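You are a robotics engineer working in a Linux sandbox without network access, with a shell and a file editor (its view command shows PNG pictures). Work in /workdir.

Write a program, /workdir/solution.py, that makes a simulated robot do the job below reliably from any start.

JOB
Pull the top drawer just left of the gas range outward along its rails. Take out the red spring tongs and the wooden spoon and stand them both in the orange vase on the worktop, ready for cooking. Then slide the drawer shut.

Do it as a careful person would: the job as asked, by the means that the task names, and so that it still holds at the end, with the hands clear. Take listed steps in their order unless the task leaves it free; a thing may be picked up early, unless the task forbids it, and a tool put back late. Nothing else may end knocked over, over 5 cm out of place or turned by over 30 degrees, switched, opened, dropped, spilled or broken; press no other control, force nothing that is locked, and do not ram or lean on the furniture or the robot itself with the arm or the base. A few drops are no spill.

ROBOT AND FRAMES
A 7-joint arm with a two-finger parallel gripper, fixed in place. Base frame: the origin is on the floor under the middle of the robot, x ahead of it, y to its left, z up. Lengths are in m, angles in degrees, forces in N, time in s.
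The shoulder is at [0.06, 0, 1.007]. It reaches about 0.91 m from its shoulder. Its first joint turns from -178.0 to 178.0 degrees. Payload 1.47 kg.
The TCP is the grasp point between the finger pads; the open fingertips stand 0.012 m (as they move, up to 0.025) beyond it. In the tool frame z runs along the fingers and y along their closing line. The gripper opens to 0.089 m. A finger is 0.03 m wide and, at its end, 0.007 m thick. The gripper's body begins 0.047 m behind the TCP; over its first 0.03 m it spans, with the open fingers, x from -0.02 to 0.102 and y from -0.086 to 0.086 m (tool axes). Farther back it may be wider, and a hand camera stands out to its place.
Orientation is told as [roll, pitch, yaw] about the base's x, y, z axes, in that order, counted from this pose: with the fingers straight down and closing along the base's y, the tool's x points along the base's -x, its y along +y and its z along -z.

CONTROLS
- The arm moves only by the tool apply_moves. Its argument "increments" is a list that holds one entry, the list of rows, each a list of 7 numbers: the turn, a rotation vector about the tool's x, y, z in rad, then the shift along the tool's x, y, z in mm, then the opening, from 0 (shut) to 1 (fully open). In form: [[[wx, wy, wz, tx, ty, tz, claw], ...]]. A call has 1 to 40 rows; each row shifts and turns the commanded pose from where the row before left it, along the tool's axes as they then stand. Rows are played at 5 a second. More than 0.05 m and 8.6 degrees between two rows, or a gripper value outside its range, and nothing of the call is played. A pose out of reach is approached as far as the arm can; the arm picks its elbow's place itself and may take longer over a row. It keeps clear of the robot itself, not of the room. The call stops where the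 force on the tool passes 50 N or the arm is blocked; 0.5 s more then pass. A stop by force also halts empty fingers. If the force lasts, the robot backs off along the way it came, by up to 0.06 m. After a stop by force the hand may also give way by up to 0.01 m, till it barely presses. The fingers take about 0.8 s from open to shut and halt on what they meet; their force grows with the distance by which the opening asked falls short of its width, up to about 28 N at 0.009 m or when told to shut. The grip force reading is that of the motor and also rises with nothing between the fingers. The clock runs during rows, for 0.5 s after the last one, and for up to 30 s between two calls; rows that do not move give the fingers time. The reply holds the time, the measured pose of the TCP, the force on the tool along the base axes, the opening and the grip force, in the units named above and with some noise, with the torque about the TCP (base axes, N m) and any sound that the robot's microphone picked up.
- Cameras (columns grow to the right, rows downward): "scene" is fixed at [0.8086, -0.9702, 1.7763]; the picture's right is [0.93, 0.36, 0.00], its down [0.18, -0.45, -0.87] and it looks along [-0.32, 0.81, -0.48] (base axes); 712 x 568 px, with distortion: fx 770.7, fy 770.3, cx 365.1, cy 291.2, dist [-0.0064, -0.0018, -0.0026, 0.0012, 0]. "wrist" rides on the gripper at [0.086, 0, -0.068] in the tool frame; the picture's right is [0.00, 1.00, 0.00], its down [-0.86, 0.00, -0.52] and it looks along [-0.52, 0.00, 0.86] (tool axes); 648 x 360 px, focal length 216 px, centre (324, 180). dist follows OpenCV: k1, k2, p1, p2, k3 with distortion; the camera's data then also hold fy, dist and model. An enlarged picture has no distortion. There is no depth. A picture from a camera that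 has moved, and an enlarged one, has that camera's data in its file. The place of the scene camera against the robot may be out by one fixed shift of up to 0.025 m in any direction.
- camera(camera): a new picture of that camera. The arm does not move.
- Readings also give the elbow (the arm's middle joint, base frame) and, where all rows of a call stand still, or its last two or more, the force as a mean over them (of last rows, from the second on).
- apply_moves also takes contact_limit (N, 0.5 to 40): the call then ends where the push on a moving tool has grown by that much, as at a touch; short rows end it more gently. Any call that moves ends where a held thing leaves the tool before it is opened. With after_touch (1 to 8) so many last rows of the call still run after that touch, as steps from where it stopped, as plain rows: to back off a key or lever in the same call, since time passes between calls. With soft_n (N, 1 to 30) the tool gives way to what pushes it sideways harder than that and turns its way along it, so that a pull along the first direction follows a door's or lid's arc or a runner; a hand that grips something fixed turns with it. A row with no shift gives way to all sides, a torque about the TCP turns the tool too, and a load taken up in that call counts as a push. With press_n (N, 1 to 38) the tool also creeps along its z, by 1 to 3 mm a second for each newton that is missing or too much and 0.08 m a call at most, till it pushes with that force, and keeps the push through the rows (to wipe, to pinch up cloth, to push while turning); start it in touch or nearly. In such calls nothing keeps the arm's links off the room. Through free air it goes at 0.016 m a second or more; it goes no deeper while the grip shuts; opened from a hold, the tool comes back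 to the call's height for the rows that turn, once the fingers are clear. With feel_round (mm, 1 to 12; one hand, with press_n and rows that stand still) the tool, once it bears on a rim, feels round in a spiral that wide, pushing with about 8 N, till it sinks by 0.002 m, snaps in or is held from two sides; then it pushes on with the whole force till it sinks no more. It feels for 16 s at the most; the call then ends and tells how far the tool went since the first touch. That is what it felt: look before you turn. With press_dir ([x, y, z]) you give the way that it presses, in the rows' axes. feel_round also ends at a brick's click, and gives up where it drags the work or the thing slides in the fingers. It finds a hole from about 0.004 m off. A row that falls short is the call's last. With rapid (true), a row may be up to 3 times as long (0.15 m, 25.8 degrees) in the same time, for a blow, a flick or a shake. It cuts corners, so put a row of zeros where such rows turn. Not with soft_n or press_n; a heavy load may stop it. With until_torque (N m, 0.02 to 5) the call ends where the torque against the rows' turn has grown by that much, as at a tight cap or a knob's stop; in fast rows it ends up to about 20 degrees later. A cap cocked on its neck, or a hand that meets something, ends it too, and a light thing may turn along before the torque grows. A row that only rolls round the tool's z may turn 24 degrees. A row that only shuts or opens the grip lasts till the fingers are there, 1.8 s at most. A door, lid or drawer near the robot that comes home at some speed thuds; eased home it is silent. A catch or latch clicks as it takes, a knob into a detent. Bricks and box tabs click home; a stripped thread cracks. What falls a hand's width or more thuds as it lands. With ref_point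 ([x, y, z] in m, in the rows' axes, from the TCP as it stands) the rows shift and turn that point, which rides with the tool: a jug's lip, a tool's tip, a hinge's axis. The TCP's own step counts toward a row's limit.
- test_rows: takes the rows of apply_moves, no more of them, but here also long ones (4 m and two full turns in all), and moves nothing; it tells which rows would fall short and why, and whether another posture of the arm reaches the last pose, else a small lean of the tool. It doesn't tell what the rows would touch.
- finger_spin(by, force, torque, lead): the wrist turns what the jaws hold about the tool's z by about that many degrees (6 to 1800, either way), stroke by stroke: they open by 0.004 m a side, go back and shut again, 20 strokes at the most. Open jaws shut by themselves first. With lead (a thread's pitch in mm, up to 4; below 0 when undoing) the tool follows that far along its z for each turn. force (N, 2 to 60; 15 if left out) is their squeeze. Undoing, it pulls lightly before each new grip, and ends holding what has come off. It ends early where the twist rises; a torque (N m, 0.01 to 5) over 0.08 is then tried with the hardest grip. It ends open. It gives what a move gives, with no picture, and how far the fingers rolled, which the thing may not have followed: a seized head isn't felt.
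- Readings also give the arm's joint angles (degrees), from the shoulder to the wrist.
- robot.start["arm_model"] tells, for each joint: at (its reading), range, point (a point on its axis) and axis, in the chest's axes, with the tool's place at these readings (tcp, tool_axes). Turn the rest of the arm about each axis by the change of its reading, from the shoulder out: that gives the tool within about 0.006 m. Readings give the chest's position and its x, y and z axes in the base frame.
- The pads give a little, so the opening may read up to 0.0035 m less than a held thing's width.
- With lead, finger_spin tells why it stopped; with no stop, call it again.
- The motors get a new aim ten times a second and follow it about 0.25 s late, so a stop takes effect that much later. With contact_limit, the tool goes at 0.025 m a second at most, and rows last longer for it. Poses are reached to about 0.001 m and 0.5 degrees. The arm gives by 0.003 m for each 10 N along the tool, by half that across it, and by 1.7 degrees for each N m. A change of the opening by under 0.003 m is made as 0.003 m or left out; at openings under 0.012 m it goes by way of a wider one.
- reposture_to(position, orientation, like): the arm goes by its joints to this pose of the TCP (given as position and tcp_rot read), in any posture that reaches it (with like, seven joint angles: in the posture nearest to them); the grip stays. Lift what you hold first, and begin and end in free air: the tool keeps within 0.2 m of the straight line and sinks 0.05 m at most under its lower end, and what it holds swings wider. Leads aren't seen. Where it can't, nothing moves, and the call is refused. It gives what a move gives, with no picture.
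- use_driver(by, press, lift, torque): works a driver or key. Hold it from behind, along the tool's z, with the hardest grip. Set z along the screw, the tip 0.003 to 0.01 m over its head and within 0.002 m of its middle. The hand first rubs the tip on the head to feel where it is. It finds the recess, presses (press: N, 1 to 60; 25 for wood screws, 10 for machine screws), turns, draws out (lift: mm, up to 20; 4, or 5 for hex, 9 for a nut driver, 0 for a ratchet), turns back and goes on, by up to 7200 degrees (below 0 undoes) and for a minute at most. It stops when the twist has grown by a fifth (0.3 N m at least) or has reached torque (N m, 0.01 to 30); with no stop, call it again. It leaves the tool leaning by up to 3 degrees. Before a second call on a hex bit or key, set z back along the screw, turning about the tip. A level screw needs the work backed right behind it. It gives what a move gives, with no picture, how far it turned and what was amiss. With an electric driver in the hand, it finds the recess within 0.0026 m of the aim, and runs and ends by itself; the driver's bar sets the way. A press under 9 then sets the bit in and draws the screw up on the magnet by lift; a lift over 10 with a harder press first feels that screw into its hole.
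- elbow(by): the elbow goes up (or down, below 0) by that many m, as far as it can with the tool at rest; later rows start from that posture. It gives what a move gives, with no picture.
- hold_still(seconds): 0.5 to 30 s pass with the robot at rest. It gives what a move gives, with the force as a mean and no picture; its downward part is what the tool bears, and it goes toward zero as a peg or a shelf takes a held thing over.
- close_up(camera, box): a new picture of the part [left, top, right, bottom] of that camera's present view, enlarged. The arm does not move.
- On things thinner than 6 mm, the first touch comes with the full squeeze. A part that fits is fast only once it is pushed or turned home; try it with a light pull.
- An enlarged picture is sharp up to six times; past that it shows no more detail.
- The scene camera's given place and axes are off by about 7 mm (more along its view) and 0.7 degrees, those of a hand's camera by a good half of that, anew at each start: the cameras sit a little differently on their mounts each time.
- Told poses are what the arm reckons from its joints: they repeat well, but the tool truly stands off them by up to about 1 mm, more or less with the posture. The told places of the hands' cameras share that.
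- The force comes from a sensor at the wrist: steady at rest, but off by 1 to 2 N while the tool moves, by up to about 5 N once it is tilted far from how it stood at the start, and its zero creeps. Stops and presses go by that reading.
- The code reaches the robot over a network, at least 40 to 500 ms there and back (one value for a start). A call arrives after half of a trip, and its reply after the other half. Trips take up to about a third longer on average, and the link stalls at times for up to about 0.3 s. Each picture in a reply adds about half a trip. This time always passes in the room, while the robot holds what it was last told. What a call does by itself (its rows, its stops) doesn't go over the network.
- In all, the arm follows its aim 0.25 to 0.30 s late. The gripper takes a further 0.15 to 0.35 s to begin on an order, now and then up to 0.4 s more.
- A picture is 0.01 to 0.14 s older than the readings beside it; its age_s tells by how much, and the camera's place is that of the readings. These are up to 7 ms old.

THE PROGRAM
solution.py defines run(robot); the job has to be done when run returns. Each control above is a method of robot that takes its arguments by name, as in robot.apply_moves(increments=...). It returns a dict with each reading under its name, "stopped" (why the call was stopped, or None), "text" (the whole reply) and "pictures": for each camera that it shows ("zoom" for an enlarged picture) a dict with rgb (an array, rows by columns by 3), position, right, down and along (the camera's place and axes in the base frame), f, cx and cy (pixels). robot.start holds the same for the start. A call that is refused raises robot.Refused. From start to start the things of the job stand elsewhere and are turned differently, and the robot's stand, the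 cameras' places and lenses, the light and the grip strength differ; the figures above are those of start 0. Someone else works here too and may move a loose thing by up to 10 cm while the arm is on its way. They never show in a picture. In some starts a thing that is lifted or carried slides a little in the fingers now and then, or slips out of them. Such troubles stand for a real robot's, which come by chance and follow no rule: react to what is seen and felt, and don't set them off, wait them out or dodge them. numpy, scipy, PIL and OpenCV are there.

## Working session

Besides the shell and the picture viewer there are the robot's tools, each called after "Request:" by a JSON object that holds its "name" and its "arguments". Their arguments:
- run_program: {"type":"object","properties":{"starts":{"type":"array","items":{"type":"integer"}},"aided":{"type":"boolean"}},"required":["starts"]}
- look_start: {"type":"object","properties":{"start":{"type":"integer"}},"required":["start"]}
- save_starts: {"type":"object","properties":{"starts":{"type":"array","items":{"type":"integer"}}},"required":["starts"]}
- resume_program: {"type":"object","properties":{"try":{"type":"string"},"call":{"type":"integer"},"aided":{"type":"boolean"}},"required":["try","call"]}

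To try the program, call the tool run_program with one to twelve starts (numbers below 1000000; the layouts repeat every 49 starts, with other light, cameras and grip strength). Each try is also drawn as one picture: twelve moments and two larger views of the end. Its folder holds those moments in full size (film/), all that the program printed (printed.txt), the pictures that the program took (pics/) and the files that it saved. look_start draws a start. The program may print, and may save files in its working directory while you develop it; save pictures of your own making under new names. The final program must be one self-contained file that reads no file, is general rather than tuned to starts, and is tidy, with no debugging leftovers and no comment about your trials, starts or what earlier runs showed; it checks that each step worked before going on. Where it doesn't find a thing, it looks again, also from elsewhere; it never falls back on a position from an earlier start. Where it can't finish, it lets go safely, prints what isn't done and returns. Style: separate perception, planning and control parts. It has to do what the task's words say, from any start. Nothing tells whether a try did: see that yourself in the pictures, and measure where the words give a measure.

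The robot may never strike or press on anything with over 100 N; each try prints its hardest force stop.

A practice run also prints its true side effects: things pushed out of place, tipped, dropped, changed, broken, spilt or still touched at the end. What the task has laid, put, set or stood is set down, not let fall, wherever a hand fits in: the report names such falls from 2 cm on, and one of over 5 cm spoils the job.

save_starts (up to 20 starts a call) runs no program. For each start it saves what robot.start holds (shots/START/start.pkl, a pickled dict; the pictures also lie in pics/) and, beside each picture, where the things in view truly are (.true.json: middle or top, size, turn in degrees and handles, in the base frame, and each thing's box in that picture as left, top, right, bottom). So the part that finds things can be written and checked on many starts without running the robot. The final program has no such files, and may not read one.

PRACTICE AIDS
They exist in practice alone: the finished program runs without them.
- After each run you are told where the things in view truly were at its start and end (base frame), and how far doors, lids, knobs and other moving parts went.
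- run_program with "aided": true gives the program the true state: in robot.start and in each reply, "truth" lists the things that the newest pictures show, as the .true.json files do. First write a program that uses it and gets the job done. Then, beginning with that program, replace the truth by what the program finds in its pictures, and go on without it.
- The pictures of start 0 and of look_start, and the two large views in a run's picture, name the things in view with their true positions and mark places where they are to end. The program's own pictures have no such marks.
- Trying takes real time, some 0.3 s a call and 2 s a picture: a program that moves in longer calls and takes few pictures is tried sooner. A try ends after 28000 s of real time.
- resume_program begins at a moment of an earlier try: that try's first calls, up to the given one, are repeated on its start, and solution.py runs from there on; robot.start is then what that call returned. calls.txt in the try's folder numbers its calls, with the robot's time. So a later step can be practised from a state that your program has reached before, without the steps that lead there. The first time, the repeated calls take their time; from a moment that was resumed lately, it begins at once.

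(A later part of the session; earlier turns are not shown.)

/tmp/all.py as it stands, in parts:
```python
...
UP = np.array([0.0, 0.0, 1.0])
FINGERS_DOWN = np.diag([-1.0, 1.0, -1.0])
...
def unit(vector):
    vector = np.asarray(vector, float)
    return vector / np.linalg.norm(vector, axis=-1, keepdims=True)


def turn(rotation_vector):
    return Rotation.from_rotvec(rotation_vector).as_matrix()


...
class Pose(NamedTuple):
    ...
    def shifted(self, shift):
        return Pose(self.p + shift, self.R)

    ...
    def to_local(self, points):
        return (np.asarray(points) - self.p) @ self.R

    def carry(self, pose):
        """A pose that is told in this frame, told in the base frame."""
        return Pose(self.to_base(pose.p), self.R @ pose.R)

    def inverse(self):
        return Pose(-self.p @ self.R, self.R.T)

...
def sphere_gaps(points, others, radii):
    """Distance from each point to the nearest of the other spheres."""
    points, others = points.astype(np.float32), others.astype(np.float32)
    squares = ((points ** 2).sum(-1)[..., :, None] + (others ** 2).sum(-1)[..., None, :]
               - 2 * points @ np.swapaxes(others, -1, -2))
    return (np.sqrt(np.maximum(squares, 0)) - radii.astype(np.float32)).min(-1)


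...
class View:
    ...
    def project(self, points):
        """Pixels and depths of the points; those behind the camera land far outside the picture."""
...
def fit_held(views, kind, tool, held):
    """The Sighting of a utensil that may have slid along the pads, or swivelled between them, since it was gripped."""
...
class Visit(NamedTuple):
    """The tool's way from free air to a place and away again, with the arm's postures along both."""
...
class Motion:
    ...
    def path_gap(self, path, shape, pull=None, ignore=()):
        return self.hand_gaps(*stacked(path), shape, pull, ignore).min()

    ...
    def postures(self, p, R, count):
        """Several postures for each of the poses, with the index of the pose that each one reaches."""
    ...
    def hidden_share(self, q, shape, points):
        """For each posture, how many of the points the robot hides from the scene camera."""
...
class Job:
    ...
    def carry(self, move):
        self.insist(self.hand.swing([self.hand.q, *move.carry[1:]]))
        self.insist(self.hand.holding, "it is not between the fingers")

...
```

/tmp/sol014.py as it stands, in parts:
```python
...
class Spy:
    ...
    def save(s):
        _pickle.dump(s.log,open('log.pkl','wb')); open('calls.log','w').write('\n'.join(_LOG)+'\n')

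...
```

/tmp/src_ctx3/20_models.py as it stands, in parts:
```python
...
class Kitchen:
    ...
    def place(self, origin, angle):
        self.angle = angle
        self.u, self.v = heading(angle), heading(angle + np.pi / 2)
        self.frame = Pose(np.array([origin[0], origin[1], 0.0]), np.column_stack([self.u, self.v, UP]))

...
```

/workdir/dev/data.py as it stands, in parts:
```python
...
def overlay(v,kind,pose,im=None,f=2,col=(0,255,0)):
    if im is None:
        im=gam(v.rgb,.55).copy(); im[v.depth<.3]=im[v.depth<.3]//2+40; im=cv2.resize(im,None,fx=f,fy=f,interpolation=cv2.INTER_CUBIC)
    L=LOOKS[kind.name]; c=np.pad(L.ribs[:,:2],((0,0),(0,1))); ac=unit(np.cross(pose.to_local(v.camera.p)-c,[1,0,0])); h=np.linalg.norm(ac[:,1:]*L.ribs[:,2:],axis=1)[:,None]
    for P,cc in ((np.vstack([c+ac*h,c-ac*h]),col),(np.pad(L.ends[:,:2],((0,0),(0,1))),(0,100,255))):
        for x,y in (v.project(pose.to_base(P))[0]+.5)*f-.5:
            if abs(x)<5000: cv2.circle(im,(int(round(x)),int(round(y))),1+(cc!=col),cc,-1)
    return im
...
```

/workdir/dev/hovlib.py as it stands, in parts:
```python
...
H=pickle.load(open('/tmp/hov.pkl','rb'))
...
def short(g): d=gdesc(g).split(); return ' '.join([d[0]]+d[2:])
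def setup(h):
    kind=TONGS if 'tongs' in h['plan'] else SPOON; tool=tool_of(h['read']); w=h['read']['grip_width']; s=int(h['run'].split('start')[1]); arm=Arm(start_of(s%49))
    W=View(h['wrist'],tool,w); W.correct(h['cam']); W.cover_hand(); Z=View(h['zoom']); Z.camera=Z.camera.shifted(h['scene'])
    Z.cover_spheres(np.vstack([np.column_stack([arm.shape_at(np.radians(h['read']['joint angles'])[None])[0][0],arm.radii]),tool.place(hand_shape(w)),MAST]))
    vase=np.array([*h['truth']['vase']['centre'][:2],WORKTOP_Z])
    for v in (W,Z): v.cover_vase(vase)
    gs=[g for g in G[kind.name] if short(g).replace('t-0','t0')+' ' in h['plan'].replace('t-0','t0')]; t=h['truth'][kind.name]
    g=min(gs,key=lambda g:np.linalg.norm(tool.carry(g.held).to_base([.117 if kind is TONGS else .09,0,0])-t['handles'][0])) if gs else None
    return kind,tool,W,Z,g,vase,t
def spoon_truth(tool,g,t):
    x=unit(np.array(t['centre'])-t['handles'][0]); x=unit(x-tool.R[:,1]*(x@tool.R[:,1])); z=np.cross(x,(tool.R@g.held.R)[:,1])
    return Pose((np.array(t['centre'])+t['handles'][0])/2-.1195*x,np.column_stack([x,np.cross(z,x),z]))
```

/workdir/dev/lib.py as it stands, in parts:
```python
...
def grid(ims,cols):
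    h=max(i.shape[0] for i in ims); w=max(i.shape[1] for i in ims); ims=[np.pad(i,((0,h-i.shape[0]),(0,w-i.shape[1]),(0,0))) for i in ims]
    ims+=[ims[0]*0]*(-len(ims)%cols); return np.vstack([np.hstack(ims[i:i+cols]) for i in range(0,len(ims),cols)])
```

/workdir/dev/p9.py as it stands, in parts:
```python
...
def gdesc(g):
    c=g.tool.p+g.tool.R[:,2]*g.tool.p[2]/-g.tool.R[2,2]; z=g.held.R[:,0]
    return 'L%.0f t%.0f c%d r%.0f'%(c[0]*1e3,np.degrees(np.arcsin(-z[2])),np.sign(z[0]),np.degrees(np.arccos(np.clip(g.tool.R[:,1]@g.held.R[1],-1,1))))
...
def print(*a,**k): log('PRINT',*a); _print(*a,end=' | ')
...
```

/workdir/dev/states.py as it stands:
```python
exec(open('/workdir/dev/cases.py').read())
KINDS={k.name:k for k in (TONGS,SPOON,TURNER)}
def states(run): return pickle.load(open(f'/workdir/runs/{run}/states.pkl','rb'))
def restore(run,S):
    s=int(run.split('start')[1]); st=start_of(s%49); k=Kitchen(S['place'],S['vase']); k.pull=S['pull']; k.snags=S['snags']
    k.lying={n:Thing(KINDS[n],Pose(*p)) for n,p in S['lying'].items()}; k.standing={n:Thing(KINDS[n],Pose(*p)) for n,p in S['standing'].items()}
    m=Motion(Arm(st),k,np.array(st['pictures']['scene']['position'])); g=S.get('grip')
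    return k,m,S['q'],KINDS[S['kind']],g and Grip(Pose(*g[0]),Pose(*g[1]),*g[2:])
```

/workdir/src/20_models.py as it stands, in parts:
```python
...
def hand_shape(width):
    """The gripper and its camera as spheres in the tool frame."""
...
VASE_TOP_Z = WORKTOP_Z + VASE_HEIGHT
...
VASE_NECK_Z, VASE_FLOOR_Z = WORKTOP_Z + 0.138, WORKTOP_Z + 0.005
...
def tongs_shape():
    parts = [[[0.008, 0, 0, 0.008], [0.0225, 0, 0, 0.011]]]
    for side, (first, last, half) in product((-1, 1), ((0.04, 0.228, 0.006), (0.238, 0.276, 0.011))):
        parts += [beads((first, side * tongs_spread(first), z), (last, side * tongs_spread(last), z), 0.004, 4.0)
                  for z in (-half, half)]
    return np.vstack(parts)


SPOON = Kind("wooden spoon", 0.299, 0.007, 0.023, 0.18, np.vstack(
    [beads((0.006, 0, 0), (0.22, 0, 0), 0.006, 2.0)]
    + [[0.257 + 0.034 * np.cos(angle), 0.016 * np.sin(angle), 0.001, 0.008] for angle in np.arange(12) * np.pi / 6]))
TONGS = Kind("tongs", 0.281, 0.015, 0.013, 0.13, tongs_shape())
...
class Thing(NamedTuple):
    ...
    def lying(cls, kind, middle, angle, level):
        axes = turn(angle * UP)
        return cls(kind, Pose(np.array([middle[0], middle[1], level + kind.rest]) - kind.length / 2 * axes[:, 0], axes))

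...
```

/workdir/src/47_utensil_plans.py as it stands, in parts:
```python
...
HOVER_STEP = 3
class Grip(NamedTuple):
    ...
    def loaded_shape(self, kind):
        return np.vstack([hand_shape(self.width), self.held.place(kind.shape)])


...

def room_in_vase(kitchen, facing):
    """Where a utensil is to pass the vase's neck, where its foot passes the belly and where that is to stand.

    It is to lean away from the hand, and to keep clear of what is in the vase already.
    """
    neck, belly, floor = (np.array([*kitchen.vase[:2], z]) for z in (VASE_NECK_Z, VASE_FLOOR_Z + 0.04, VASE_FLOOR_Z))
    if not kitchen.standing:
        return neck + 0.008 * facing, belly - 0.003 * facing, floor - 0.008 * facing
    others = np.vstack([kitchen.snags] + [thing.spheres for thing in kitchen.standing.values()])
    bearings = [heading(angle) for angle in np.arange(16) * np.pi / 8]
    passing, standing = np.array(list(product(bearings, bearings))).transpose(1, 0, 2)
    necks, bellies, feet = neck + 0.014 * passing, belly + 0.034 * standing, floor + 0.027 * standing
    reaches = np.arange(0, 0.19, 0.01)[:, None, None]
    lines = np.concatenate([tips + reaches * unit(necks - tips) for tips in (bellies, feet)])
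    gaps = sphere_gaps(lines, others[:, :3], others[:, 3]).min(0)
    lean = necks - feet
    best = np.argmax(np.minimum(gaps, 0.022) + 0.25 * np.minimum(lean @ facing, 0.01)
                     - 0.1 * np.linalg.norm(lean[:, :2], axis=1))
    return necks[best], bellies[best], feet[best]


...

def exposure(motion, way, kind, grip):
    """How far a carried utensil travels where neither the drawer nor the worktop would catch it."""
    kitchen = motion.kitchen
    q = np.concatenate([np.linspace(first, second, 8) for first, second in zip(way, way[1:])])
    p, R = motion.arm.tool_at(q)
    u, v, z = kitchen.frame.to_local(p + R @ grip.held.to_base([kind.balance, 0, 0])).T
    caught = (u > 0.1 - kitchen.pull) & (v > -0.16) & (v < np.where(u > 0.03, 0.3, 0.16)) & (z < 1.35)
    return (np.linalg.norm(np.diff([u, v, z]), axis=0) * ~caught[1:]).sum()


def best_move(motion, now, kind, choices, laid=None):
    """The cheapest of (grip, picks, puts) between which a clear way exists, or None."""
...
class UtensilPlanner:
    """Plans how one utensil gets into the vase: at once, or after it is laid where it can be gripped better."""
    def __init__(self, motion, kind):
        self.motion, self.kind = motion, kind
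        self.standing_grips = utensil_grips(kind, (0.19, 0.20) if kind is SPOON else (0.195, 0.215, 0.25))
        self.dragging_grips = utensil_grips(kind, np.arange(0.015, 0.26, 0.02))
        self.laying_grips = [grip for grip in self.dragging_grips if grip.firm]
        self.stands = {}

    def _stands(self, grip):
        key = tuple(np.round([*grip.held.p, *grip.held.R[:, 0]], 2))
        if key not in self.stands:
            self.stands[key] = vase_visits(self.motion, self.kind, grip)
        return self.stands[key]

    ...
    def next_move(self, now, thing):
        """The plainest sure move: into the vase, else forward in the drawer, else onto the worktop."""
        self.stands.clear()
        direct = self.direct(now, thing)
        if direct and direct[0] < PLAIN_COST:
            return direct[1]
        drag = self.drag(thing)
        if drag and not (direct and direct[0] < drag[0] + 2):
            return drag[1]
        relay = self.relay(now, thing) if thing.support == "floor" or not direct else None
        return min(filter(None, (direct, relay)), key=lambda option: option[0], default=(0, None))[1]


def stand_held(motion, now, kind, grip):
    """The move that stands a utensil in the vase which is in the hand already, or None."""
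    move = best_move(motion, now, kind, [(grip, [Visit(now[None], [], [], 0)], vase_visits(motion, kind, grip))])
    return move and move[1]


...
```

```bash
cd /workdir && cp -r src /tmp/src014 && python3 - <<'EOF'
import re
p='src/47_utensil_plans.py'; s=open(p).read()
a=s.index('def room_in_vase'); b=s.index('def exposure')
new='''def standing_ways(facing, slant, rooms):
    """For each room, a utensil's positions and axes from beside the vase's mouth, thin end first, to its floor.

    A room is three points: where the thin end enters the neck, where the utensil passes the neck in the end,
    and where it stands. The utensil enters along the slant.
    """
    entry, neck, foot = np.moveaxis(rooms, 1, 0)[:, :, None]
    hover = (VASE_TOP_Z + 0.025 - VASE_NECK_Z) / slant[2]
    backs, heights, shares = np.array([(0.09, hover, 0), (0.06, hover, 0), (0.03, hover, 0), (0, hover, 0), (0, 0.025, 0),
                                       (0, -0.01, 0), (0, 0, 0.3), (0, 0, 0.55), (0, 0, 0.8), (0, 0, 1)]).T[..., None]
    through = entry + shares ** 2 * (neck - entry)
    axis = unit(slant + np.minimum(1.6 * shares, 1) * (unit(through - foot) - slant))
    back = unit(axis * (axis @ facing)[..., None] - facing)
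    reach = heights - shares * np.linalg.norm(through - foot, axis=-1, keepdims=True)
    return through + reach * axis - backs * facing, np.stack([axis, np.cross(back, axis), back], -1)


def rooms_in_vase(kitchen, kind, facing):
    """The best rooms, each with its cost, for a utensil to lean toward the hand, away from it or to either side."""
    neck, floor = (np.array([*kitchen.vase[:2], z]) for z in (VASE_NECK_Z, VASE_FLOOR_Z))
    if kind is TONGS:
        return [(np.array([neck, neck + 0.003 * facing, floor - 0.015 * facing]), 0.0)]

    def ring(radius, count):
        return [radius * turn(angle * UP) @ facing for angle in np.arange(count) * 2 * np.pi / count]

    rooms = np.array(list(product([0 * UP, *ring(0.011, 6)], ring(0.016, 8), ring(0.026, 12)))) + [neck, neck, floor]
    lean = (rooms[:, 1] - rooms[:, 2]) @ np.column_stack([facing, np.cross(UP, facing)])
    costs = 25 * np.linalg.norm(rooms[:, 0] - neck, axis=1) + 10 * np.linalg.norm(rooms[:, 0] - rooms[:, 1], axis=1)
    others = np.vstack([kitchen.snags] + [thing.spheres for thing in kitchen.standing.values()])
    if len(others):
        fingers = hand_shape(0.026)[hand_shape(0.026)[:, 2] > -0.03]
        shape = np.vstack([kind.shape, Pose(np.array([0.195, 0, 0.019]), FINGERS_DOWN).place(fingers)])
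        p, R = standing_ways(facing, UP, rooms)
        points = shape[:, :3] @ np.swapaxes(R, -1, -2)[:, 2:] + p[:, 2:, None]
        gaps = sphere_gaps(points, others[:, :3], others[:, 3]) - shape[:, 3]
        low = shape[:, 0] < 0.04
        costs += 250 * np.maximum(0.009 - gaps[..., low].min((1, 2)), 0) + 120 * np.maximum(0.008 - gaps.min((1, 2)), 0)
    quarters = np.round(np.arctan2(lean[:, 1], lean[:, 0]) / (np.pi / 2)) % 4
    best = [np.argmin(np.where(quarters == quarter, costs, np.inf)) for quarter in range(4)]
    return [(rooms[k], costs[k]) for k in best]


def vase_rooms(motion, kind):
    """The directions in which the hand may face the vase, each with a room in it and the cost of both."""
    outward = unit((motion.kitchen.vase - motion.arm.shoulder) * [1, 1, 0])
    return [(facing, room, cost + 0.3 * swing ** 2)
            for swing, facing in ((swing, turn(swing * UP) @ outward) for swing in np.radians(np.arange(-100, 101, 20)))
            for room, cost in rooms_in_vase(motion.kitchen, kind, facing)]


def vase_visits(motion, kind, grip, rooms):
    """Ways to stand a held utensil in the vase, beside what stands there already and in the scene camera's sight."""
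    kitchen = motion.kitchen
    hand, opened, loaded = hand_shape(grip.width), hand_shape(grip.opening), grip.loaded_shape(kind)
    toward = -unit(unit((kitchen.vase - motion.arm.shoulder) * [1, 1, 0]) + kitchen.u)
    tool, standing = grip.held.inverse(), tuple(kitchen.standing)
    options = []
    for (facing, room, cost), lean in product(rooms, (0.0, 0.25, 0.5)):
        poses = [Pose(*pose) for pose in zip(*(part[0] for part in standing_ways(facing, unit(UP + lean * toward), room[None])))]
        way = [pose.carry(tool) for pose in poses]
        clear = way[-1].shifted(0.03 * poses[-1].R[:, 2])
        away = [way[-1]] + [clear.shifted(back * (0.3 * UP - facing)) for back in (0, 0.03, 0.06, 0.085)]
        gap = min(motion.path_gap(way, hand, ignore=standing), motion.path_gap(away, opened, ignore=standing),
                  motion.path_gap(way, loaded, ignore=("vase", "worktop", *standing)) - 0.01,
                  motion.path_gap(way[:HOVER_STEP + 1], loaded, ignore=standing) + 0.002)
        if gap < 0.003:
            continue
        nudge = min(motion.path_gap(way + away[:2], hand), motion.path_gap(way[:HOVER_STEP + 1], loaded))
        if nudge > -0.004:
            options.append((cost + 100 * max(0.012 - min(gap, nudge), 0) + 1.5 * lean, way, away))
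    costs, ways_in, ways_out = zip(*sorted(options, key=lambda option: option[0])[:30]) if options else ((), (), ())
    visits = motion.visits(ways_in, ways_out, loaded, opened, costs, 6) if options else []
    if not visits:
        return []
    watched = kitchen.vase + np.arange(0.03, 0.3, 0.04)[:, None] * UP
    hidden = motion.hidden_share(np.array([visit.postures[HOVER_STEP] for visit in visits]), hand, watched)
    return sorted((visit._replace(cost=visit.cost + 1.5 * share) for visit, share in zip(visits, hidden)),
                  key=lambda visit: visit.cost)


'''
s=s[:a]+new+s[b:]
s=s.replace("vase_visits(self.motion, self.kind, grip)","vase_visits(self.motion, self.kind, grip, self.rooms)")
s=s.replace("        self.stands = {}\n","        self.rooms, self.stands = [], {}\n")
s=s.replace("        self.stands.clear()\n","        self.rooms, self.stands = vase_rooms(self.motion, self.kind), {}\n")
s=s.replace("""    move = best_move(motion, now, kind, [(grip, [Visit(now[None], [], [], 0)], vase_visits(motion, kind, grip))])
""","""    stands = vase_visits(motion, kind, grip, vase_rooms(motion, kind))
    move = best_move(motion, now, kind, [(grip, [Visit(now[None], [], [], 0)], stands)])
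""")
open(p,'w').write(s)
p='src/20_models.py'; s=open(p).read()
s=s.replace("parts = [[[0.008, 0, 0, 0.008], [0.0225, 0, 0, 0.011]]]","parts = [[[0.008, 0, 0, 0.008], [0.0225, 0, -0.005, 0.010], [0.0225, 0, 0.005, 0.010]]]")
open(p,'w').write(s)
EOF
cat > /tmp/t17.py <<'EOF'
exec(open('/workdir/dev/states.py').read())
for s in map(int,sys.argv[1:]):
    run='014_start%d'%s; S=[x for x in states(run) if x['what']=='move' and x['kind']==SPOON.name][-1]; k,m,q,kind,_=restore(run,S)
    T=k.standing['tongs'].pose; nk=T.p+T.R[:,0]*(VASE_NECK_Z-T.p[2])/T.R[2,0]
    outward=unit((k.vase-m.arm.shoulder)*[1,1,0]); A=np.array([outward,np.cross(UP,outward)]); f=lambda p:(A@(p-k.vase)*1e3).round().astype(int).tolist()
    t0=time.time(); rooms=vase_rooms(m,SPOON); t1=time.time()
    print(s,'tongs foot',f(T.p),'neck',f(nk),'normal',(A@T.R[:,2]).round(2),'%.1fs'%(t1-t0))
    for fa,r,c in sorted(rooms,key=lambda r:r[2])[:4]: print('    facing %.0f e%s n%s f%s cost %.2f'%(np.degrees(np.arctan2(*(A@fa)[::-1])),f(r[0]),f(r[1]),f(r[2]),c))
    P=UtensilPlanner(m,SPOON); seen=set(); out=[]
    for g in P.standing_grips:
        d=gdesc(g).split()
        if d[-1]!='r0' or d[0]!='L190': continue
        t0=time.time(); V=vase_visits(m,SPOON,g,rooms)
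        out.append('%s %s:%s'%(d[2],d[3],'%.1f'%V[0].cost if V else '-'))
    print('   ',' '.join(out),'%.1fs each'%(time.time()-t0))
    t0=time.time(); mv=P.next_move(q,k.lying[SPOON.name]); print('    ->',mv and (('stand' if not mv.laid else 'lay' if mv.carry else 'drag'),gdesc(mv.grip),round(mv.put.cost,1)),'%.0fs'%(time.time()-t0))
EOF
export OMP_NUM_THREADS=1; (python3 /tmp/t17.py 59 65 68 > /tmp/o1.txt 2>&1 &  python3 /tmp/t17.py 70 76 77 > /tmp/o2.txt 2>&1; wait); cat /tmp/o1.txt /tmp/o2.txt
```

```text
59 tongs foot [-21, -11] neck [2, -5] normal [-0.99 -0.  ] 1.2s
    facing -20 e[10, -4] n[7, -15] f[24, -9] cost 2.10
    facing 20 e[8, -7] n[-15, -5] f[26, -5] cost 2.28
    facing -40 e[8, -7] n[12, -10] f[26, -5] cost 2.35
    facing -0 e[-5, -10] n[-11, -11] f[26, 0] cost 2.43
    t-0 c-1:4.0 t-0 c1:3.8 t-10 c-1:- t-10 c1:- t10 c-1:3.7 t10 c1:3.5 t-20 c-1:- t-20 c1:- t20 c-1:3.1 t20 c1:2.9 t-30 c-1:- t-30 c1:- t30 c-1:3.2 t30 c1:3.1 t-42 c-1:- t-42 c1:- t42 c-1:3.1 t42 c1:3.2 0.4s each
    -> ('stand', 'L200 y0 t10 c-1 r0', np.float64(2.9)) 6s
65 tongs foot [-31, 6] neck [-3, 0] normal [ 0.96 -0.21] 1.4s
    facing -20 e[10, -4] n[-15, 5] f[24, -9] cost 1.10
    facing 0 e[11, 0] n[-16, 0] f[26, 0] cost 1.45
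    facing 40 e[0, 0] n[-16, 1] f[24, -9] cost 1.78
    facing -40 e[0, 0] n[-16, -1] f[26, -5] cost 1.79
    t-0 c-1:4.3 t-0 c1:4.1 t-10 c-1:- t-10 c1:- t10 c-1:4.7 t10 c1:4.1 t-20 c-1:- t-20 c1:- t20 c-1:4.0 t20 c1:4.3 t-30 c-1:- t-30 c1:- t30 c-1:4.0 t30 c1:3.9 t-42 c-1:- t-42 c1:- t42 c-1:2.3 t42 c1:2.3 0.4s each
    -> ('stand', 'L200 y0 t10 c-1 r0', np.float64(1.8)) 8s
68 tongs foot [-21, -10] neck [-3, 1] normal [-0.75 -0.64] 1.3s
    facing 40 e[8, 7] n[-12, -10] f[9, 24] cost 2.00
    facing 60 e[6, 10] n[-15, -4] f[23, 13] cost 2.08
    facing 20 e[2, 11] n[-15, -5] f[17, 20] cost 2.28
    facing 60 e[6, 10] n[-14, 8] f[23, 13] cost 2.33
    t-0 c-1:3.9 t-0 c1:3.9 t-10 c-1:- t-10 c1:- t10 c-1:4.0 t10 c1:3.9 t-20 c-1:- t-20 c1:- t20 c-1:3.8 t20 c1:3.8 t-30 c-1:- t-30 c1:- t30 c-1:4.1 t30 c1:3.7 t-42 c-1:- t-42 c1:- t42 c-1:3.0 t42 c1:3.0 0.4s each
    -> ('stand', 'L200 y0 t-0 c-1 r0', np.float64(2.5)) 7s
70 tongs foot [-18, -6] neck [2, 1] normal [-0.95 -0.28] 1.3s
    facing 20 e[10, 4] n[15, 5] f[24, 9] cost 2.20
    facing -0 e[0, 0] n[-11, -11] f[23, 13] cost 2.49
    facing 20 e[10, 4] n[7, 15] f[26, -5] cost 2.53
    facing -40 e[0, 0] n[16, 1] f[24, 9] cost 2.59
    t-0 c-1:3.3 t-0 c1:3.5 t-10 c-1:7.8 t-10 c1:7.8 t10 c-1:3.4 t10 c1:3.4 t-20 c-1:- t-20 c1:- t20 c-1:3.3 t20 c1:3.2 t-30 c-1:- t-30 c1:- t30 c-1:3.1 t30 c1:3.0 t-42 c-1:- t-42 c1:- t42 c-1:2.8 t42 c1:2.8 0.4s each
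    -> ('stand', 'L200 y0 t-0 c-1 r0', np.float64(2.9)) 7s
76 tongs foot [-11, 1] neck [4, 10] normal [-0.76 -0.64] 1.3s
    facing -0 e[5, 10] n[11, 11] f[13, 23] cost 3.05
    facing 20 e[2, 11] n[7, 15] f[17, 20] cost 3.12
    facing -0 e[5, 10] n[0, 16] f[13, 23] cost 3.13
    facing 80 e[2, 11] n[3, 16] f[17, 20] cost 3.13
    t-0 c-1:4.7 t-0 c1:4.7 t-10 c-1:4.9 t-10 c1:5.4 t10 c-1:4.6 t10 c1:4.6 t-20 c-1:- t-20 c1:- t20 c-1:4.5 t20 c1:4.5 t-30 c-1:- t-30 c1:- t30 c-1:4.4 t30 c1:4.2 t-42 c-1:- t-42 c1:- t42 c-1:4.1 t42 c1:4.1 0.4s each
    -> ('stand', 'L200 y0 t-0 c1 r0', np.float64(4.4)) 5s
77 tongs foot [-21, 13] neck [4, 1] normal [-0.92  0.33] 1.4s
    facing 0 e[11, 0] n[-11, 11] f[23, -13] cost 1.90
    facing -20 e[10, -4] n[-15, 5] f[26, 5] cost 2.26
    facing 0 e[11, 0] n[11, 11] f[23, -13] cost 2.26
    facing -60 e[11, 0] n[-8, 14] f[23, -13] cost 2.28
    t-0 c-1:3.8 t-0 c1:4.0 t-10 c-1:- t-10 c1:- t10 c-1:3.9 t10 c1:3.9 t-20 c-1:- t-20 c1:- t20 c-1:3.6 t20 c1:3.5 t-30 c-1:- t-30 c1:- t30 c-1:3.8 t30 c1:3.2 t-42 c-1:- t-42 c1:- t42 c-1:3.1 t42 c1:3.1 0.4s each
    -> ('stand', 'L200 y0 t-0 c1 r0', np.float64(3.1)) 7s
```

```bash
cd /workdir && grep -h "< held_now" runs/014_start{57,59,60,61,65}/calls.log | cut -c1-200 | head -24; cat dev/data.py | sed -n 1,60p
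```

```text
< held_now ('', 'foot moved', [-4, 0, -3], 'foot-vase', [6, -1, 201], 'true handle in model', [116, 2, -7], 'true foot z', 1.128)
< held_now ('', 'foot moved', [-7, 1, 6], 'foot-vase', [0, -2, 4], 'true handle in model', [114, 2, 3], 'true foot z', 0.928)
< held_now ('', 'foot moved', [-3, 0, 1], 'foot-vase', [11, -3, 193], 'true handle in model', [90, 1, -1], 'true foot z', 1.107)
< held_now ('', 'foot moved', [2, 0, 5], 'foot-vase', [31, -16, 7], 'true handle in model', [88, 0, 4], 'true foot z', 0.917)
< held_now ('', 'foot moved', [0, 0, 5], 'foot-vase', [12, 3, 197], 'true handle in model', [115, 0, 5], 'true foot z', 1.123)
< held_now ('', 'foot moved', [2, 0, -7], 'foot-vase', [-19, -4, 4], 'true handle in model', [116, 1, -3], 'true foot z', 0.928)
< held_now ('', 'foot moved', [-10, 1, 13], 'foot-vase', [-7, -21, 203], 'true handle in model', [111, 4, 5], 'true foot z', 1.125)
< held_now ('', 'foot moved', [-17, 2, 11], 'foot-vase', [-1, -7, 204], 'true handle in model', [103, 3, 4], 'true foot z', 1.118)
< held_now ('', 'foot moved', [-5, 0, 5], 'foot-vase', [3, 14, 4], 'true handle in model', [115, 3, -1], 'true foot z', 0.928)
< held_now ('', 'foot moved', [-4, 0, 2], 'foot-vase', [9, 8, 201], 'true handle in model', [86, -1, 0], 'true foot z', 1.111)
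< held_now ('', 'foot moved', [-10, 0, -13], 'foot-vase', [24, 34, 15], 'true handle in model', [84, -1, -5], 'true foot z', 0.92)
< held_now ('', 'foot moved', [5, 1, 3], 'foot-vase', [13, 0, 191], 'true handle in model', [122, 0, 8], 'true foot z', 1.124)
< held_now ('', 'foot moved', [-1, 0, -38], 'foot-vase', [-49, 0, 5], 'true handle in model', [122, 0, -17], 'true foot z', 0.93)
< held_now ('', 'foot moved', [4, 0, 1], 'foot-vase', [16, 0, 199], 'true handle in model', [90, 1, -6], 'true foot z', 1.113)
< held_now ('', 'foot moved', [3, 0, -3], 'foot-vase', [24, 1, 2], 'true handle in model', [90, 1, -9], 'true foot z', 0.917)
< held_now ('', 'foot moved', [4, 0, -3], 'foot-vase', [3, -5, 200], 'true handle in model', [114, -1, -1], 'true foot z', 1.125)
< held_now ('', 'foot moved', [4, 1, -12], 'foot-vase', [-8, 14, 15], 'true handle in model', [113, 0, -7], 'true foot z', 0.936)
exec(open('/workdir/dev/lib.py').read())
import time
def true_thing(T,kind):
    t=T.get(kind.name)
    if not t: return None
    a=np.radians(t['yaw']); c=np.array(t['centre'])
    if kind is TONGS:
        h=np.array(t['handles'][0]); s=np.sign((h-c)@heading(a+np.pi/2))
        c=c+s*.0125*heading(a+np.pi/2)-.009*heading(a)
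    return Thing.lying(kind,c,a,WORKTOP_Z if c[2]>.9 else TRAY_FLOOR_Z)
def load(r):
    """list of dict(tag,cam,view,truth,read) with calibrated wrist views"""
    s=int(r.split('start')[1]); tags,P=tagged(r); P0=[p for p in pics(r) if p[0]==0]; out=[]
    tags=['start']*len(P0)+tags+['end']*3
    for tag,p in zip(tags,P0+P):
        w=p[1]=='wrist' or (p[1]=='zoom' and p[2]['position'][2]<1.5 and np.linalg.norm(np.array(p[2]['position'])-p[3]['position'])<.13)
        out.append(dict(tag=tag,cam=p[1],wrist=w,view=View(p[2],tool_of(p[3]),p[3]['grip_width']),truth=p[4],read=p[3],n=p[0],s=s))
    f=f'/workdir/runs/{r}/cal.npy'
    if not os.path.exists(f): np.save(f,hand_camera_error([d['view'] for d in out if d['cam']=='wrist' and d['tag'] not in('hover',)][:9])[0])
    e=np.load(f)
    for d in out:
        if d['wrist']: d['view'].correct(e); d['view'].cover_hand()
        d['k']=k=true_kitchen(s); k.pull=d['truth'].get('pan cabinet right drawer',{}).get('now',0)
    return out
RUNS=sorted(os.listdir('/workdir/runs'))
def cover(d):
    v,k=d['view'],d['k']
    v.cover_boxes(k.frame,[((WORKTOP_EDGE_U,WORKTOP_END_V,.87),(.7,1.5,WORKTOP_Z))])
    v.cover_boxes(k.frame.shifted(-k.pull*k.u),DRAWER_PARTS['front']+DRAWER_PARTS['walls'])
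    v.cover_vase(np.array([*k.vase[:2],WORKTOP_Z]))
def err(kind,pose,t):
    e=t.pose.to_local(pose.to_base([[0,0,0],[kind.length,0,0]]))-[[0,0,0],[kind.length,0,0]]
    return np.round(np.array([e[0,0],e[0,1],e[1,1]])*1000,1)
def overlay(v,kind,pose,im=None,f=2,col=(0,255,0)):
    if im is None:
        im=gam(v.rgb,.55).copy(); im[v.depth<.3]=im[v.depth<.3]//2+40; im=cv2.resize(im,None,fx=f,fy=f,interpolation=cv2.INTER_CUBIC)
    L=LOOKS[kind.name]; c=np.pad(L.ribs[:,:2],((0,0),(0,1))); ac=unit(np.cross(pose.to_local(v.camera.p)-c,[1,0,0])); h=np.linalg.norm(ac[:,1:]*L.ribs[:,2:],axis=1)[:,None]
    for P,cc in ((np.vstack([c+ac*h,c-ac*h]),col),(np.pad(L.ends[:,:2],((0,0),(0,1))),(0,100,255))):
        for x,y in (v.project(pose.to_base(P))[0]+.5)*f-.5:
            if abs(x)<5000: cv2.circle(im,(int(round(x)),int(round(y))),1+(cc!=col),cc,-1)
    return im
def scene_setup(D):
    """calibrate the scene views of a run with the true vase; cover the robot"""
    st=start_of(D[0]['s']%49); arm=Arm(D[0]['read']); S=[d for d in D if d['cam']=='scene'][0]
    vase=np.array([*S['k'].vase[:2],WORKTOP_Z])
    for d in D:
        if not d['wrist']:
            v=d['view']; q=np.radians(d['read']['joint angles'])
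            v.cover_spheres(np.vstack([np.column_stack([arm.shape_at(q[None])[0][0],arm.radii]),v.tool.place(hand_shape(round(v.width,3))),MAST]))
    off=scene_camera_offset(S['view'],vase)
    for d in D:
        if not d['wrist']: d['view'].camera=d['view'].camera.shifted(off)
    return vase,off
```

```bash
cd /workdir && sed -i "s/gs=\[g for g in G\[kind.name\] if short(g).replace('t-0','t0')+' ' in h\['plan'\].replace('t-0','t0')\]/gs=[g for g in G[kind.name] if short(g).replace('t-0','t0')+\"'\" in h['plan'].replace('t-0','t0')]/" dev/hovlib.py && cat > /tmp/t18.py <<'EOF'
exec(open('/workdir/dev/hovlib.py').read())
print(H[0]['truth']['tongs'])
print([h for h in H if 'spoon' in h['plan']][0]['truth']['wooden spoon'])
for h in H:
    if 'stand' not in h['plan']: continue
    kind,tool,W,Z,g,vase,t=setup(h)
    if g is None: print('nog',h['plan']); continue
    pr=tool.carry(g.held); s=fit_held([Z,W],kind,tool,g.held)
    f=lambda P,p:(P.to_local(p)*1e3).round().astype(int).tolist()
    print(h['run'][9:],kind.name[0],short(g),'z%.2f'%tool.p[2],'prior h',f(pr,t['handles'][0]),'c',f(pr,t['centre']),'| fit h',f(s.pose,t['handles'][0]),'c',f(s.pose,t['centre']),'%.0f/%.0f'%(s.clear,s.shown))
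EOF
OMP_NUM_THREADS=1 python3 /tmp/t18.py
```

```text
{'name': 'tongs', 'centre': [0.677, 0.043, 1.263], 'size': [0.269, 0.045, 0.03], 'yaw': 171.0, 'tilt': 92, 'foot_top_z': [1.128, 1.399], 'handles': [[0.669, 0.031, 1.231]]}
{'name': 'wooden spoon', 'centre': [0.667, 0.032, 1.257], 'size': [0.299, 0.048, 0.016], 'yaw': -88.0, 'tilt': 90, 'foot_top_z': [1.107, 1.406], 'handles': [[0.669, 0.032, 1.197]]}
57 t L215 t10 c-1 r0 z1.33 prior h [121, 2, -5] c [152, 17, -5] | fit h [116, 2, -6] c [148, 17, -5] 57/116
57 t L215 t10 c-1 r0 z1.13 prior h [120, 2, -1] c [153, 15, -1] | fit h [114, 2, 4] c [146, 15, 3] 25/30
57 w L190 t30 c1 r0 z1.31 prior h [88, 1, 0] c [148, 0, 2] | fit h [74, 1, 0] c [134, 0, 2] 31/57
57 w L190 t30 c1 r0 z1.12 prior h [88, 0, 1] c [147, -1, 2] | fit h [90, 0, 5] c [150, -1, 5] 18/27
59 t L195 t-10 c1 r0 z1.30 prior h [116, 0, 1] c [148, 15, 1] | fit h [113, 0, 5] c [145, 15, 5] 62/103
59 t L195 t-10 c1 r0 z1.11 prior h [116, 1, 1] c [149, 15, 1] | fit h [115, 1, -8] c [148, 15, -5] 49/64
60 t L215 t10 c-1 r0 z1.33 prior h [119, 5, -4] c [151, 18, -4] | fit h [111, 4, 5] c [143, 18, 4] 67/101
60 t L215 t10 c-1 r0 z1.32 prior h [118, 3, -4] c [150, 17, -3] | fit h [108, 3, 5] c [140, 17, 4] 69/99
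60 t L215 t10 c-1 r0 z1.13 prior h [119, 3, -4] c [151, 17, -3] | fit h [114, 3, 5] c [146, 17, 4] 14/20
60 w L200 t-10 c-1 r0 z1.31 prior h [90, -1, 0] c [149, 0, 2] | fit h [91, -1, -1] c [150, 0, 1] 53/56
60 w L200 t-10 c-1 r0 z1.12 prior h [91, -1, 5] c [151, -1, 3] | fit h [83, -1, -5] c [142, -1, -2] 9/12
61 t L195 t-0 c-1 r0 z1.30 prior h [117, 0, -4] c [149, 14, -3] | fit h [132, 0, 5] c [164, 14, 7] 58/105
61 t L195 t-0 c-1 r0 z1.11 prior h [117, 0, -4] c [149, 15, -2] | fit h [123, 0, -17] c [154, 15, -8] 33/34
61 w L200 t10 c1 r0 z1.31 prior h [94, 1, -8] c [153, 1, -5] | fit h [90, 1, -15] c [149, 1, -9] 18/18
61 w L200 t10 c1 r0 z1.11 prior h [93, 1, -8] c [153, 1, -5] | fit h [91, 1, -15] c [150, 1, -9] 21/22
64 t L195 t-0 c-1 r0 z1.29 prior h [118, 0, -7] c [150, 15, -5] | fit h [117, 0, -4] c [149, 15, -2] 51/87
64 t L195 t-0 c-1 r0 z1.25 prior h [118, 0, -7] c [149, 16, -5] | fit h [118, 0, -4] c [150, 16, -2] 50/79
64 t L195 t-0 c-1 r0 z1.29 prior h [117, 0, -7] c [149, 15, -6] | fit h [116, 0, -5] c [148, 15, -4] 47/84
64 t L195 t-0 c-1 r0 z1.22 prior h [118, 1, -7] c [150, 15, -5] | fit h [114, 1, -7] c [147, 15, -5] 50/68
64 t L195 t-0 c-1 r0 z1.29 prior h [112, 1, -4] c [144, 15, -3] | fit h [118, 1, -7] c [149, 15, -5] 45/82
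64 t L195 t-0 c-1 r0 z1.23 prior h [113, 1, -3] c [144, 16, -2] | fit h [117, 1, -7] c [148, 16, -5] 48/68
64 t L195 t-0 c-1 r0 z1.30 prior h [112, 0, -2] c [144, 16, -1] | fit h [116, 0, -6] c [149, 16, -4] 44/82
64 t L195 t-0 c-1 r0 z1.23 prior h [112, 1, -2] c [144, 15, -1] | fit h [117, 1, -7] c [148, 15, -5] 48/68
64 t L195 t-0 c-1 r0 z1.30 prior h [112, 1, -1] c [143, 15, -1] | fit h [118, 1, -3] c [149, 15, -2] 44/82
64 t L195 t-0 c-1 r0 z1.12 prior h [114, 2, 1] c [145, 16, 0] | fit h [116, 2, -8] c [147, 16, -6] 25/28
64 w L200 t-10 c-1 r0 z1.30 prior h [93, 0, -22] c [152, -1, -10] | fit h [91, 0, 3] c [151, -1, 4] 60/62
64 w L200 t-10 c-1 r0 z1.30 prior h [94, 0, -22] c [152, -1, -10] | fit h [91, 0, 3] c [150, -1, 4] 59/60
64 w L200 t-10 c-1 r0 z1.12 prior h [93, 0, -19] c [152, -1, -8] | fit h [90, 0, 7] c [149, -1, 7] 21/22
65 t L195 t10 c1 r0 z1.31 prior h [118, -1, 0] c [150, 14, 0] | fit h [115, -1, -2] c [147, 13, -2] 47/64
65 t L195 t10 c1 r0 z1.12 prior h [119, 0, 0] c [151, 14, 0] | fit h [114, 0, -5] c [146, 14, -4] 39/45
68 t L195 t-0 c-1 r0 z1.31 prior h [112, 0, -7] c [144, 14, -4] | fit h [128, 0, 1] c [160, 14, 3] 69/76
68 t L195 t-0 c-1 r0 z1.32 prior h [116, -1, -6] c [148, 14, -3] | fit h [129, -1, 0] c [161, 14, 3] 67/75
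68 t L195 t-0 c-1 r0 z1.11 prior h [113, 0, -6] c [146, 14, -4] | fit h [126, 0, -15] c [157, 14, -9] 27/28
70 t L195 t-10 c-1 r24 z1.30 prior h [115, -1, -5] c [147, 12, -3] | fit h [114, -1, -1] c [146, 12, -1] 98/108
70 t L195 t-10 c-1 r24 z1.30 prior h [115, -2, -5] c [147, 12, -3] | fit h [117, -2, -1] c [149, 12, -1] 99/110
70 t L195 t-10 c-1 r24 z1.11 prior h [114, -2, -5] c [147, 13, -3] | fit h [113, -2, -10] c [145, 13, -7] 30/31
71 t L195 t10 c-1 r0 z1.29 prior h [123, 0, -9] c [154, 14, -6] | fit h [123, 0, 2] c [155, 14, 3] 66/92
71 t L195 t10 c-1 r0 z1.21 prior h [122, 0, -7] c [154, 15, -5] | fit h [118, 0, -2] c [150, 15, -1] 56/69
71 t L195 t10 c-1 r0 z1.29 prior h [116, 1, -5] c [147, 15, -4] | fit h [118, 1, -6] c [150, 15, -3] 51/81
71 t L195 t10 c-1 r0 z1.30 prior h [113, 0, -5] c [146, 15, -3] | fit h [118, 0, -6] c [150, 15, -3] 49/84
71 t L195 t10 c-1 r0 z1.25 prior h [115, 0, -4] c [146, 15, -4] | fit h [115, 0, -6] c [146, 15, -4] 49/74
71 t L195 t10 c-1 r0 z1.30 prior h [114, 1, -4] c [146, 15, -3] | fit h [118, 0, 4] c [150, 15, 5] 58/92
71 t L195 t10 c-1 r0 z1.25 prior h [114, 0, -4] c [146, 16, -3] | fit h [117, 0, -5] c [148, 16, -3] 51/74
71 t L195 t10 c-1 r0 z1.30 prior h [114, 0, -5] c [145, 15, -3] | fit h [117, 0, 4] c [148, 15, 5] 61/92
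71 t L195 t10 c-1 r0 z1.12 prior h [113, 0, 2] c [145, 15, 1] | fit h [113, 0, -5] c [145, 15, -3] 16/19
71 w L200 t-10 c-1 r0 z1.30 prior h [89, -1, 1] c [148, -1, 2] | fit h [98, -1, 6] c [156, -1, 6] 43/46
71 w L200 t-10 c-1 r0 z1.11 prior h [91, -1, -14] c [149, -1, -6] | fit h [91, -1, 8] c [150, -1, 7] 17/18
72 t L215 t-0 c-1 r0 z1.31 prior h [117, -6, -17] c [147, 9, -11] | fit h [145, -3, -68] c [168, 11, -47] 22/49
72 t L215 t-0 c-1 r0 z1.27 prior h [118, -8, -18] c [149, 8, -13] | fit h [151, -6, -61] c [177, 10, -43] 25/47
72 t L215 t-0 c-1 r0 z1.31 prior h [117, -7, -18] c [148, 8, -13] | fit h [154, -5, -64] c [179, 10, -44] 23/44
72 t L195 t10 c-1 r0 z1.30 prior h [121, -2, 2] c [153, 12, 2] | fit h [132, -2, 2] c [164, 12, 7] 64/81
72 t L195 t10 c-1 r0 z1.31 prior h [122, -2, 2] c [154, 12, 2] | fit h [134, -2, 0] c [166, 12, 6] 62/78
72 t L195 t10 c-1 r0 z1.30 prior h [121, -3, 3] c [153, 12, 2] | fit h [138, -3, 0] c [169, 12, 6] 48/64
72 t L195 t10 c-1 r0 z1.22 prior h [121, -2, 3] c [153, 12, 2] | fit h [134, -2, -1] c [165, 12, 5] 47/61
72 t L195 t10 c-1 r0 z1.30 prior h [118, -3, 5] c [149, 11, 4] | fit h [130, -3, 5] c [161, 11, 5] 57/78
72 t L195 t10 c-1 r0 z1.31 prior h [118, -3, 5] c [150, 11, 4] | fit h [123, -3, 8] c [156, 11, 8] 62/95
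72 t L195 t10 c-1 r0 z1.11 prior h [118, -3, 4] c [150, 12, 3] | fit h [120, -3, -8] c [152, 12, -4] 31/32
72 w L200 t30 c1 r0 z1.31 prior h [96, -2, 2] c [155, -2, 3] | fit h [90, -2, 7] c [149, -2, 6] 31/40
72 w L200 t30 c1 r0 z1.12 prior h [95, -3, 2] c [156, -3, 2] | fit h [90, -3, -2] c [151, -3, 0] 8/11
76 t L195 t-0 c-1 r0 z1.29 prior h [112, -2, -1] c [144, 13, 0] | fit h [110, -2, -7] c [142, 13, -7] 49/55
76 t L195 t-0 c-1 r0 z1.12 prior h [113, -2, -1] c [144, 12, -1] | fit h [104, -2, 8] c [134, 12, 1] 20/25
76 w L200 t-10 c-1 r0 z1.31 prior h [93, -1, 2] c [153, -2, 3] | fit h [90, -1, 30] c [148, -2, 14] 26/35
76 w L200 t-10 c-1 r0 z1.30 prior h [93, -2, 2] c [152, -2, 3] | fit h [83, -2, 34] c [139, -2, 17] 27/34
76 w L200 t-10 c-1 r0 z1.30 prior h [93, -1, 1] c [152, -2, 2] | fit h [82, -1, 29] c [139, -2, 13] 27/35
76 w L200 t-10 c-1 r0 z1.19 prior h [93, -1, 9] c [152, -1, 6] | fit h [90, -1, 30] c [146, -1, 12] 32/35
76 w L200 t-10 c-1 r0 z1.29 prior h [93, -2, 9] c [153, -2, 6] | fit h [82, -2, 21] c [139, -2, 8] 36/38
76 w L200 t-10 c-1 r0 z1.29 prior h [94, -1, 9] c [153, -1, 7] | fit h [79, -1, 22] c [138, -1, 10] 35/40
76 w L190 t-10 c-1 r0 z1.30 prior h [85, -2, -2] c [145, -2, 1] | fit h [82, -2, -8] c [142, -2, -8] 41/42
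76 w L190 t-10 c-1 r0 z1.17 prior h [83, -2, -7] c [142, -2, -1] | fit h [85, -2, 18] c [143, -2, 8] 31/34
76 w L190 t-10 c-1 r0 z1.30 prior h [82, -2, -7] c [141, -2, 0] | fit h [80, -2, 27] c [138, -2, 14] 26/36
76 w L200 t10 c1 r0 z1.30 prior h [91, -1, 1] c [151, -1, 3] | fit h [89, -1, -4] c [149, -1, -1] 19/22
76 w L200 t10 c1 r0 z1.30 prior h [91, -1, 1] c [150, -2, 2] | fit h [88, -1, -5] c [148, -2, -2] 19/22
76 w L200 t10 c1 r0 z1.18 prior h [90, 0, 2] c [151, -1, 3] | fit h [88, 0, -1] c [148, -1, 0] 16/18
76 w L200 t10 c1 r0 z1.30 prior h [92, -1, 9] c [152, -1, 7] | fit h [90, -1, 9] c [149, -1, 6] 16/22
77 t L195 t-10 c-1 r24 z1.30 prior h [114, -2, -5] c [146, 12, -4] | fit h [123, -2, 3] c [155, 12, 2] 77/112
77 t L195 t-10 c-1 r24 z1.31 prior h [114, -1, -6] c [146, 13, -4] | fit h [123, -1, 3] c [154, 13, 3] 83/115
77 t L195 t-10 c-1 r24 z1.11 prior h [114, -2, -5] c [146, 13, -4] | fit h [118, -1, -14] c [150, 13, -11] 26/29
```

```bash
cd /workdir && cat > /tmp/t19.py <<'EOF'
exec(open('/workdir/dev/hovlib.py').read())
def truth_pose(kind,tool,g,t):
    pr=tool.carry(g.held)
    if kind is SPOON: return spoon_truth(tool,g,t)
    # tongs: handle at (.117,0,0), centre at (.149,.0145,0)
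    return pr
HS=[h for h in H if 'stand' in h['plan']]
ims=[]
for i in map(int,sys.argv[1:]):
    h=HS[i]; kind,tool,W,Z,g,vase,t=setup(h); s=fit_held([Z,W],kind,tool,g.held)
    a=overlay(Z,kind,s.pose,None,1); b=overlay(W,kind,s.pose,None,2)[:,330:-330]
    for v,im,f,dx in ((Z,a,1,0),(W,b,2,330)):
        for P in (t['handles'][0],t['centre']):
            x,y=(v.project(np.array(P))[0]+.5)*f-.5; cv2.drawMarker(im,(int(x-dx),int(y)),(255,255,0),cv2.MARKER_CROSS,9,1)
    print(a.shape,b.shape)
    ims+=[cv2.resize(a,(int(a.shape[1]*600/a.shape[0]),600),interpolation=cv2.INTER_AREA),cv2.resize(b,(530,600),interpolation=cv2.INTER_AREA)]
save('/tmp/v/a.png',grid(ims,4))
EOF
OMP_NUM_THREADS=1 python3 /tmp/t19.py 11 15 30 48
```

```text
(571, 712, 3) (720, 636, 3)
(571, 712, 3) (720, 636, 3)
(571, 712, 3) (720, 636, 3)
(571, 712, 3) (720, 636, 3)
```

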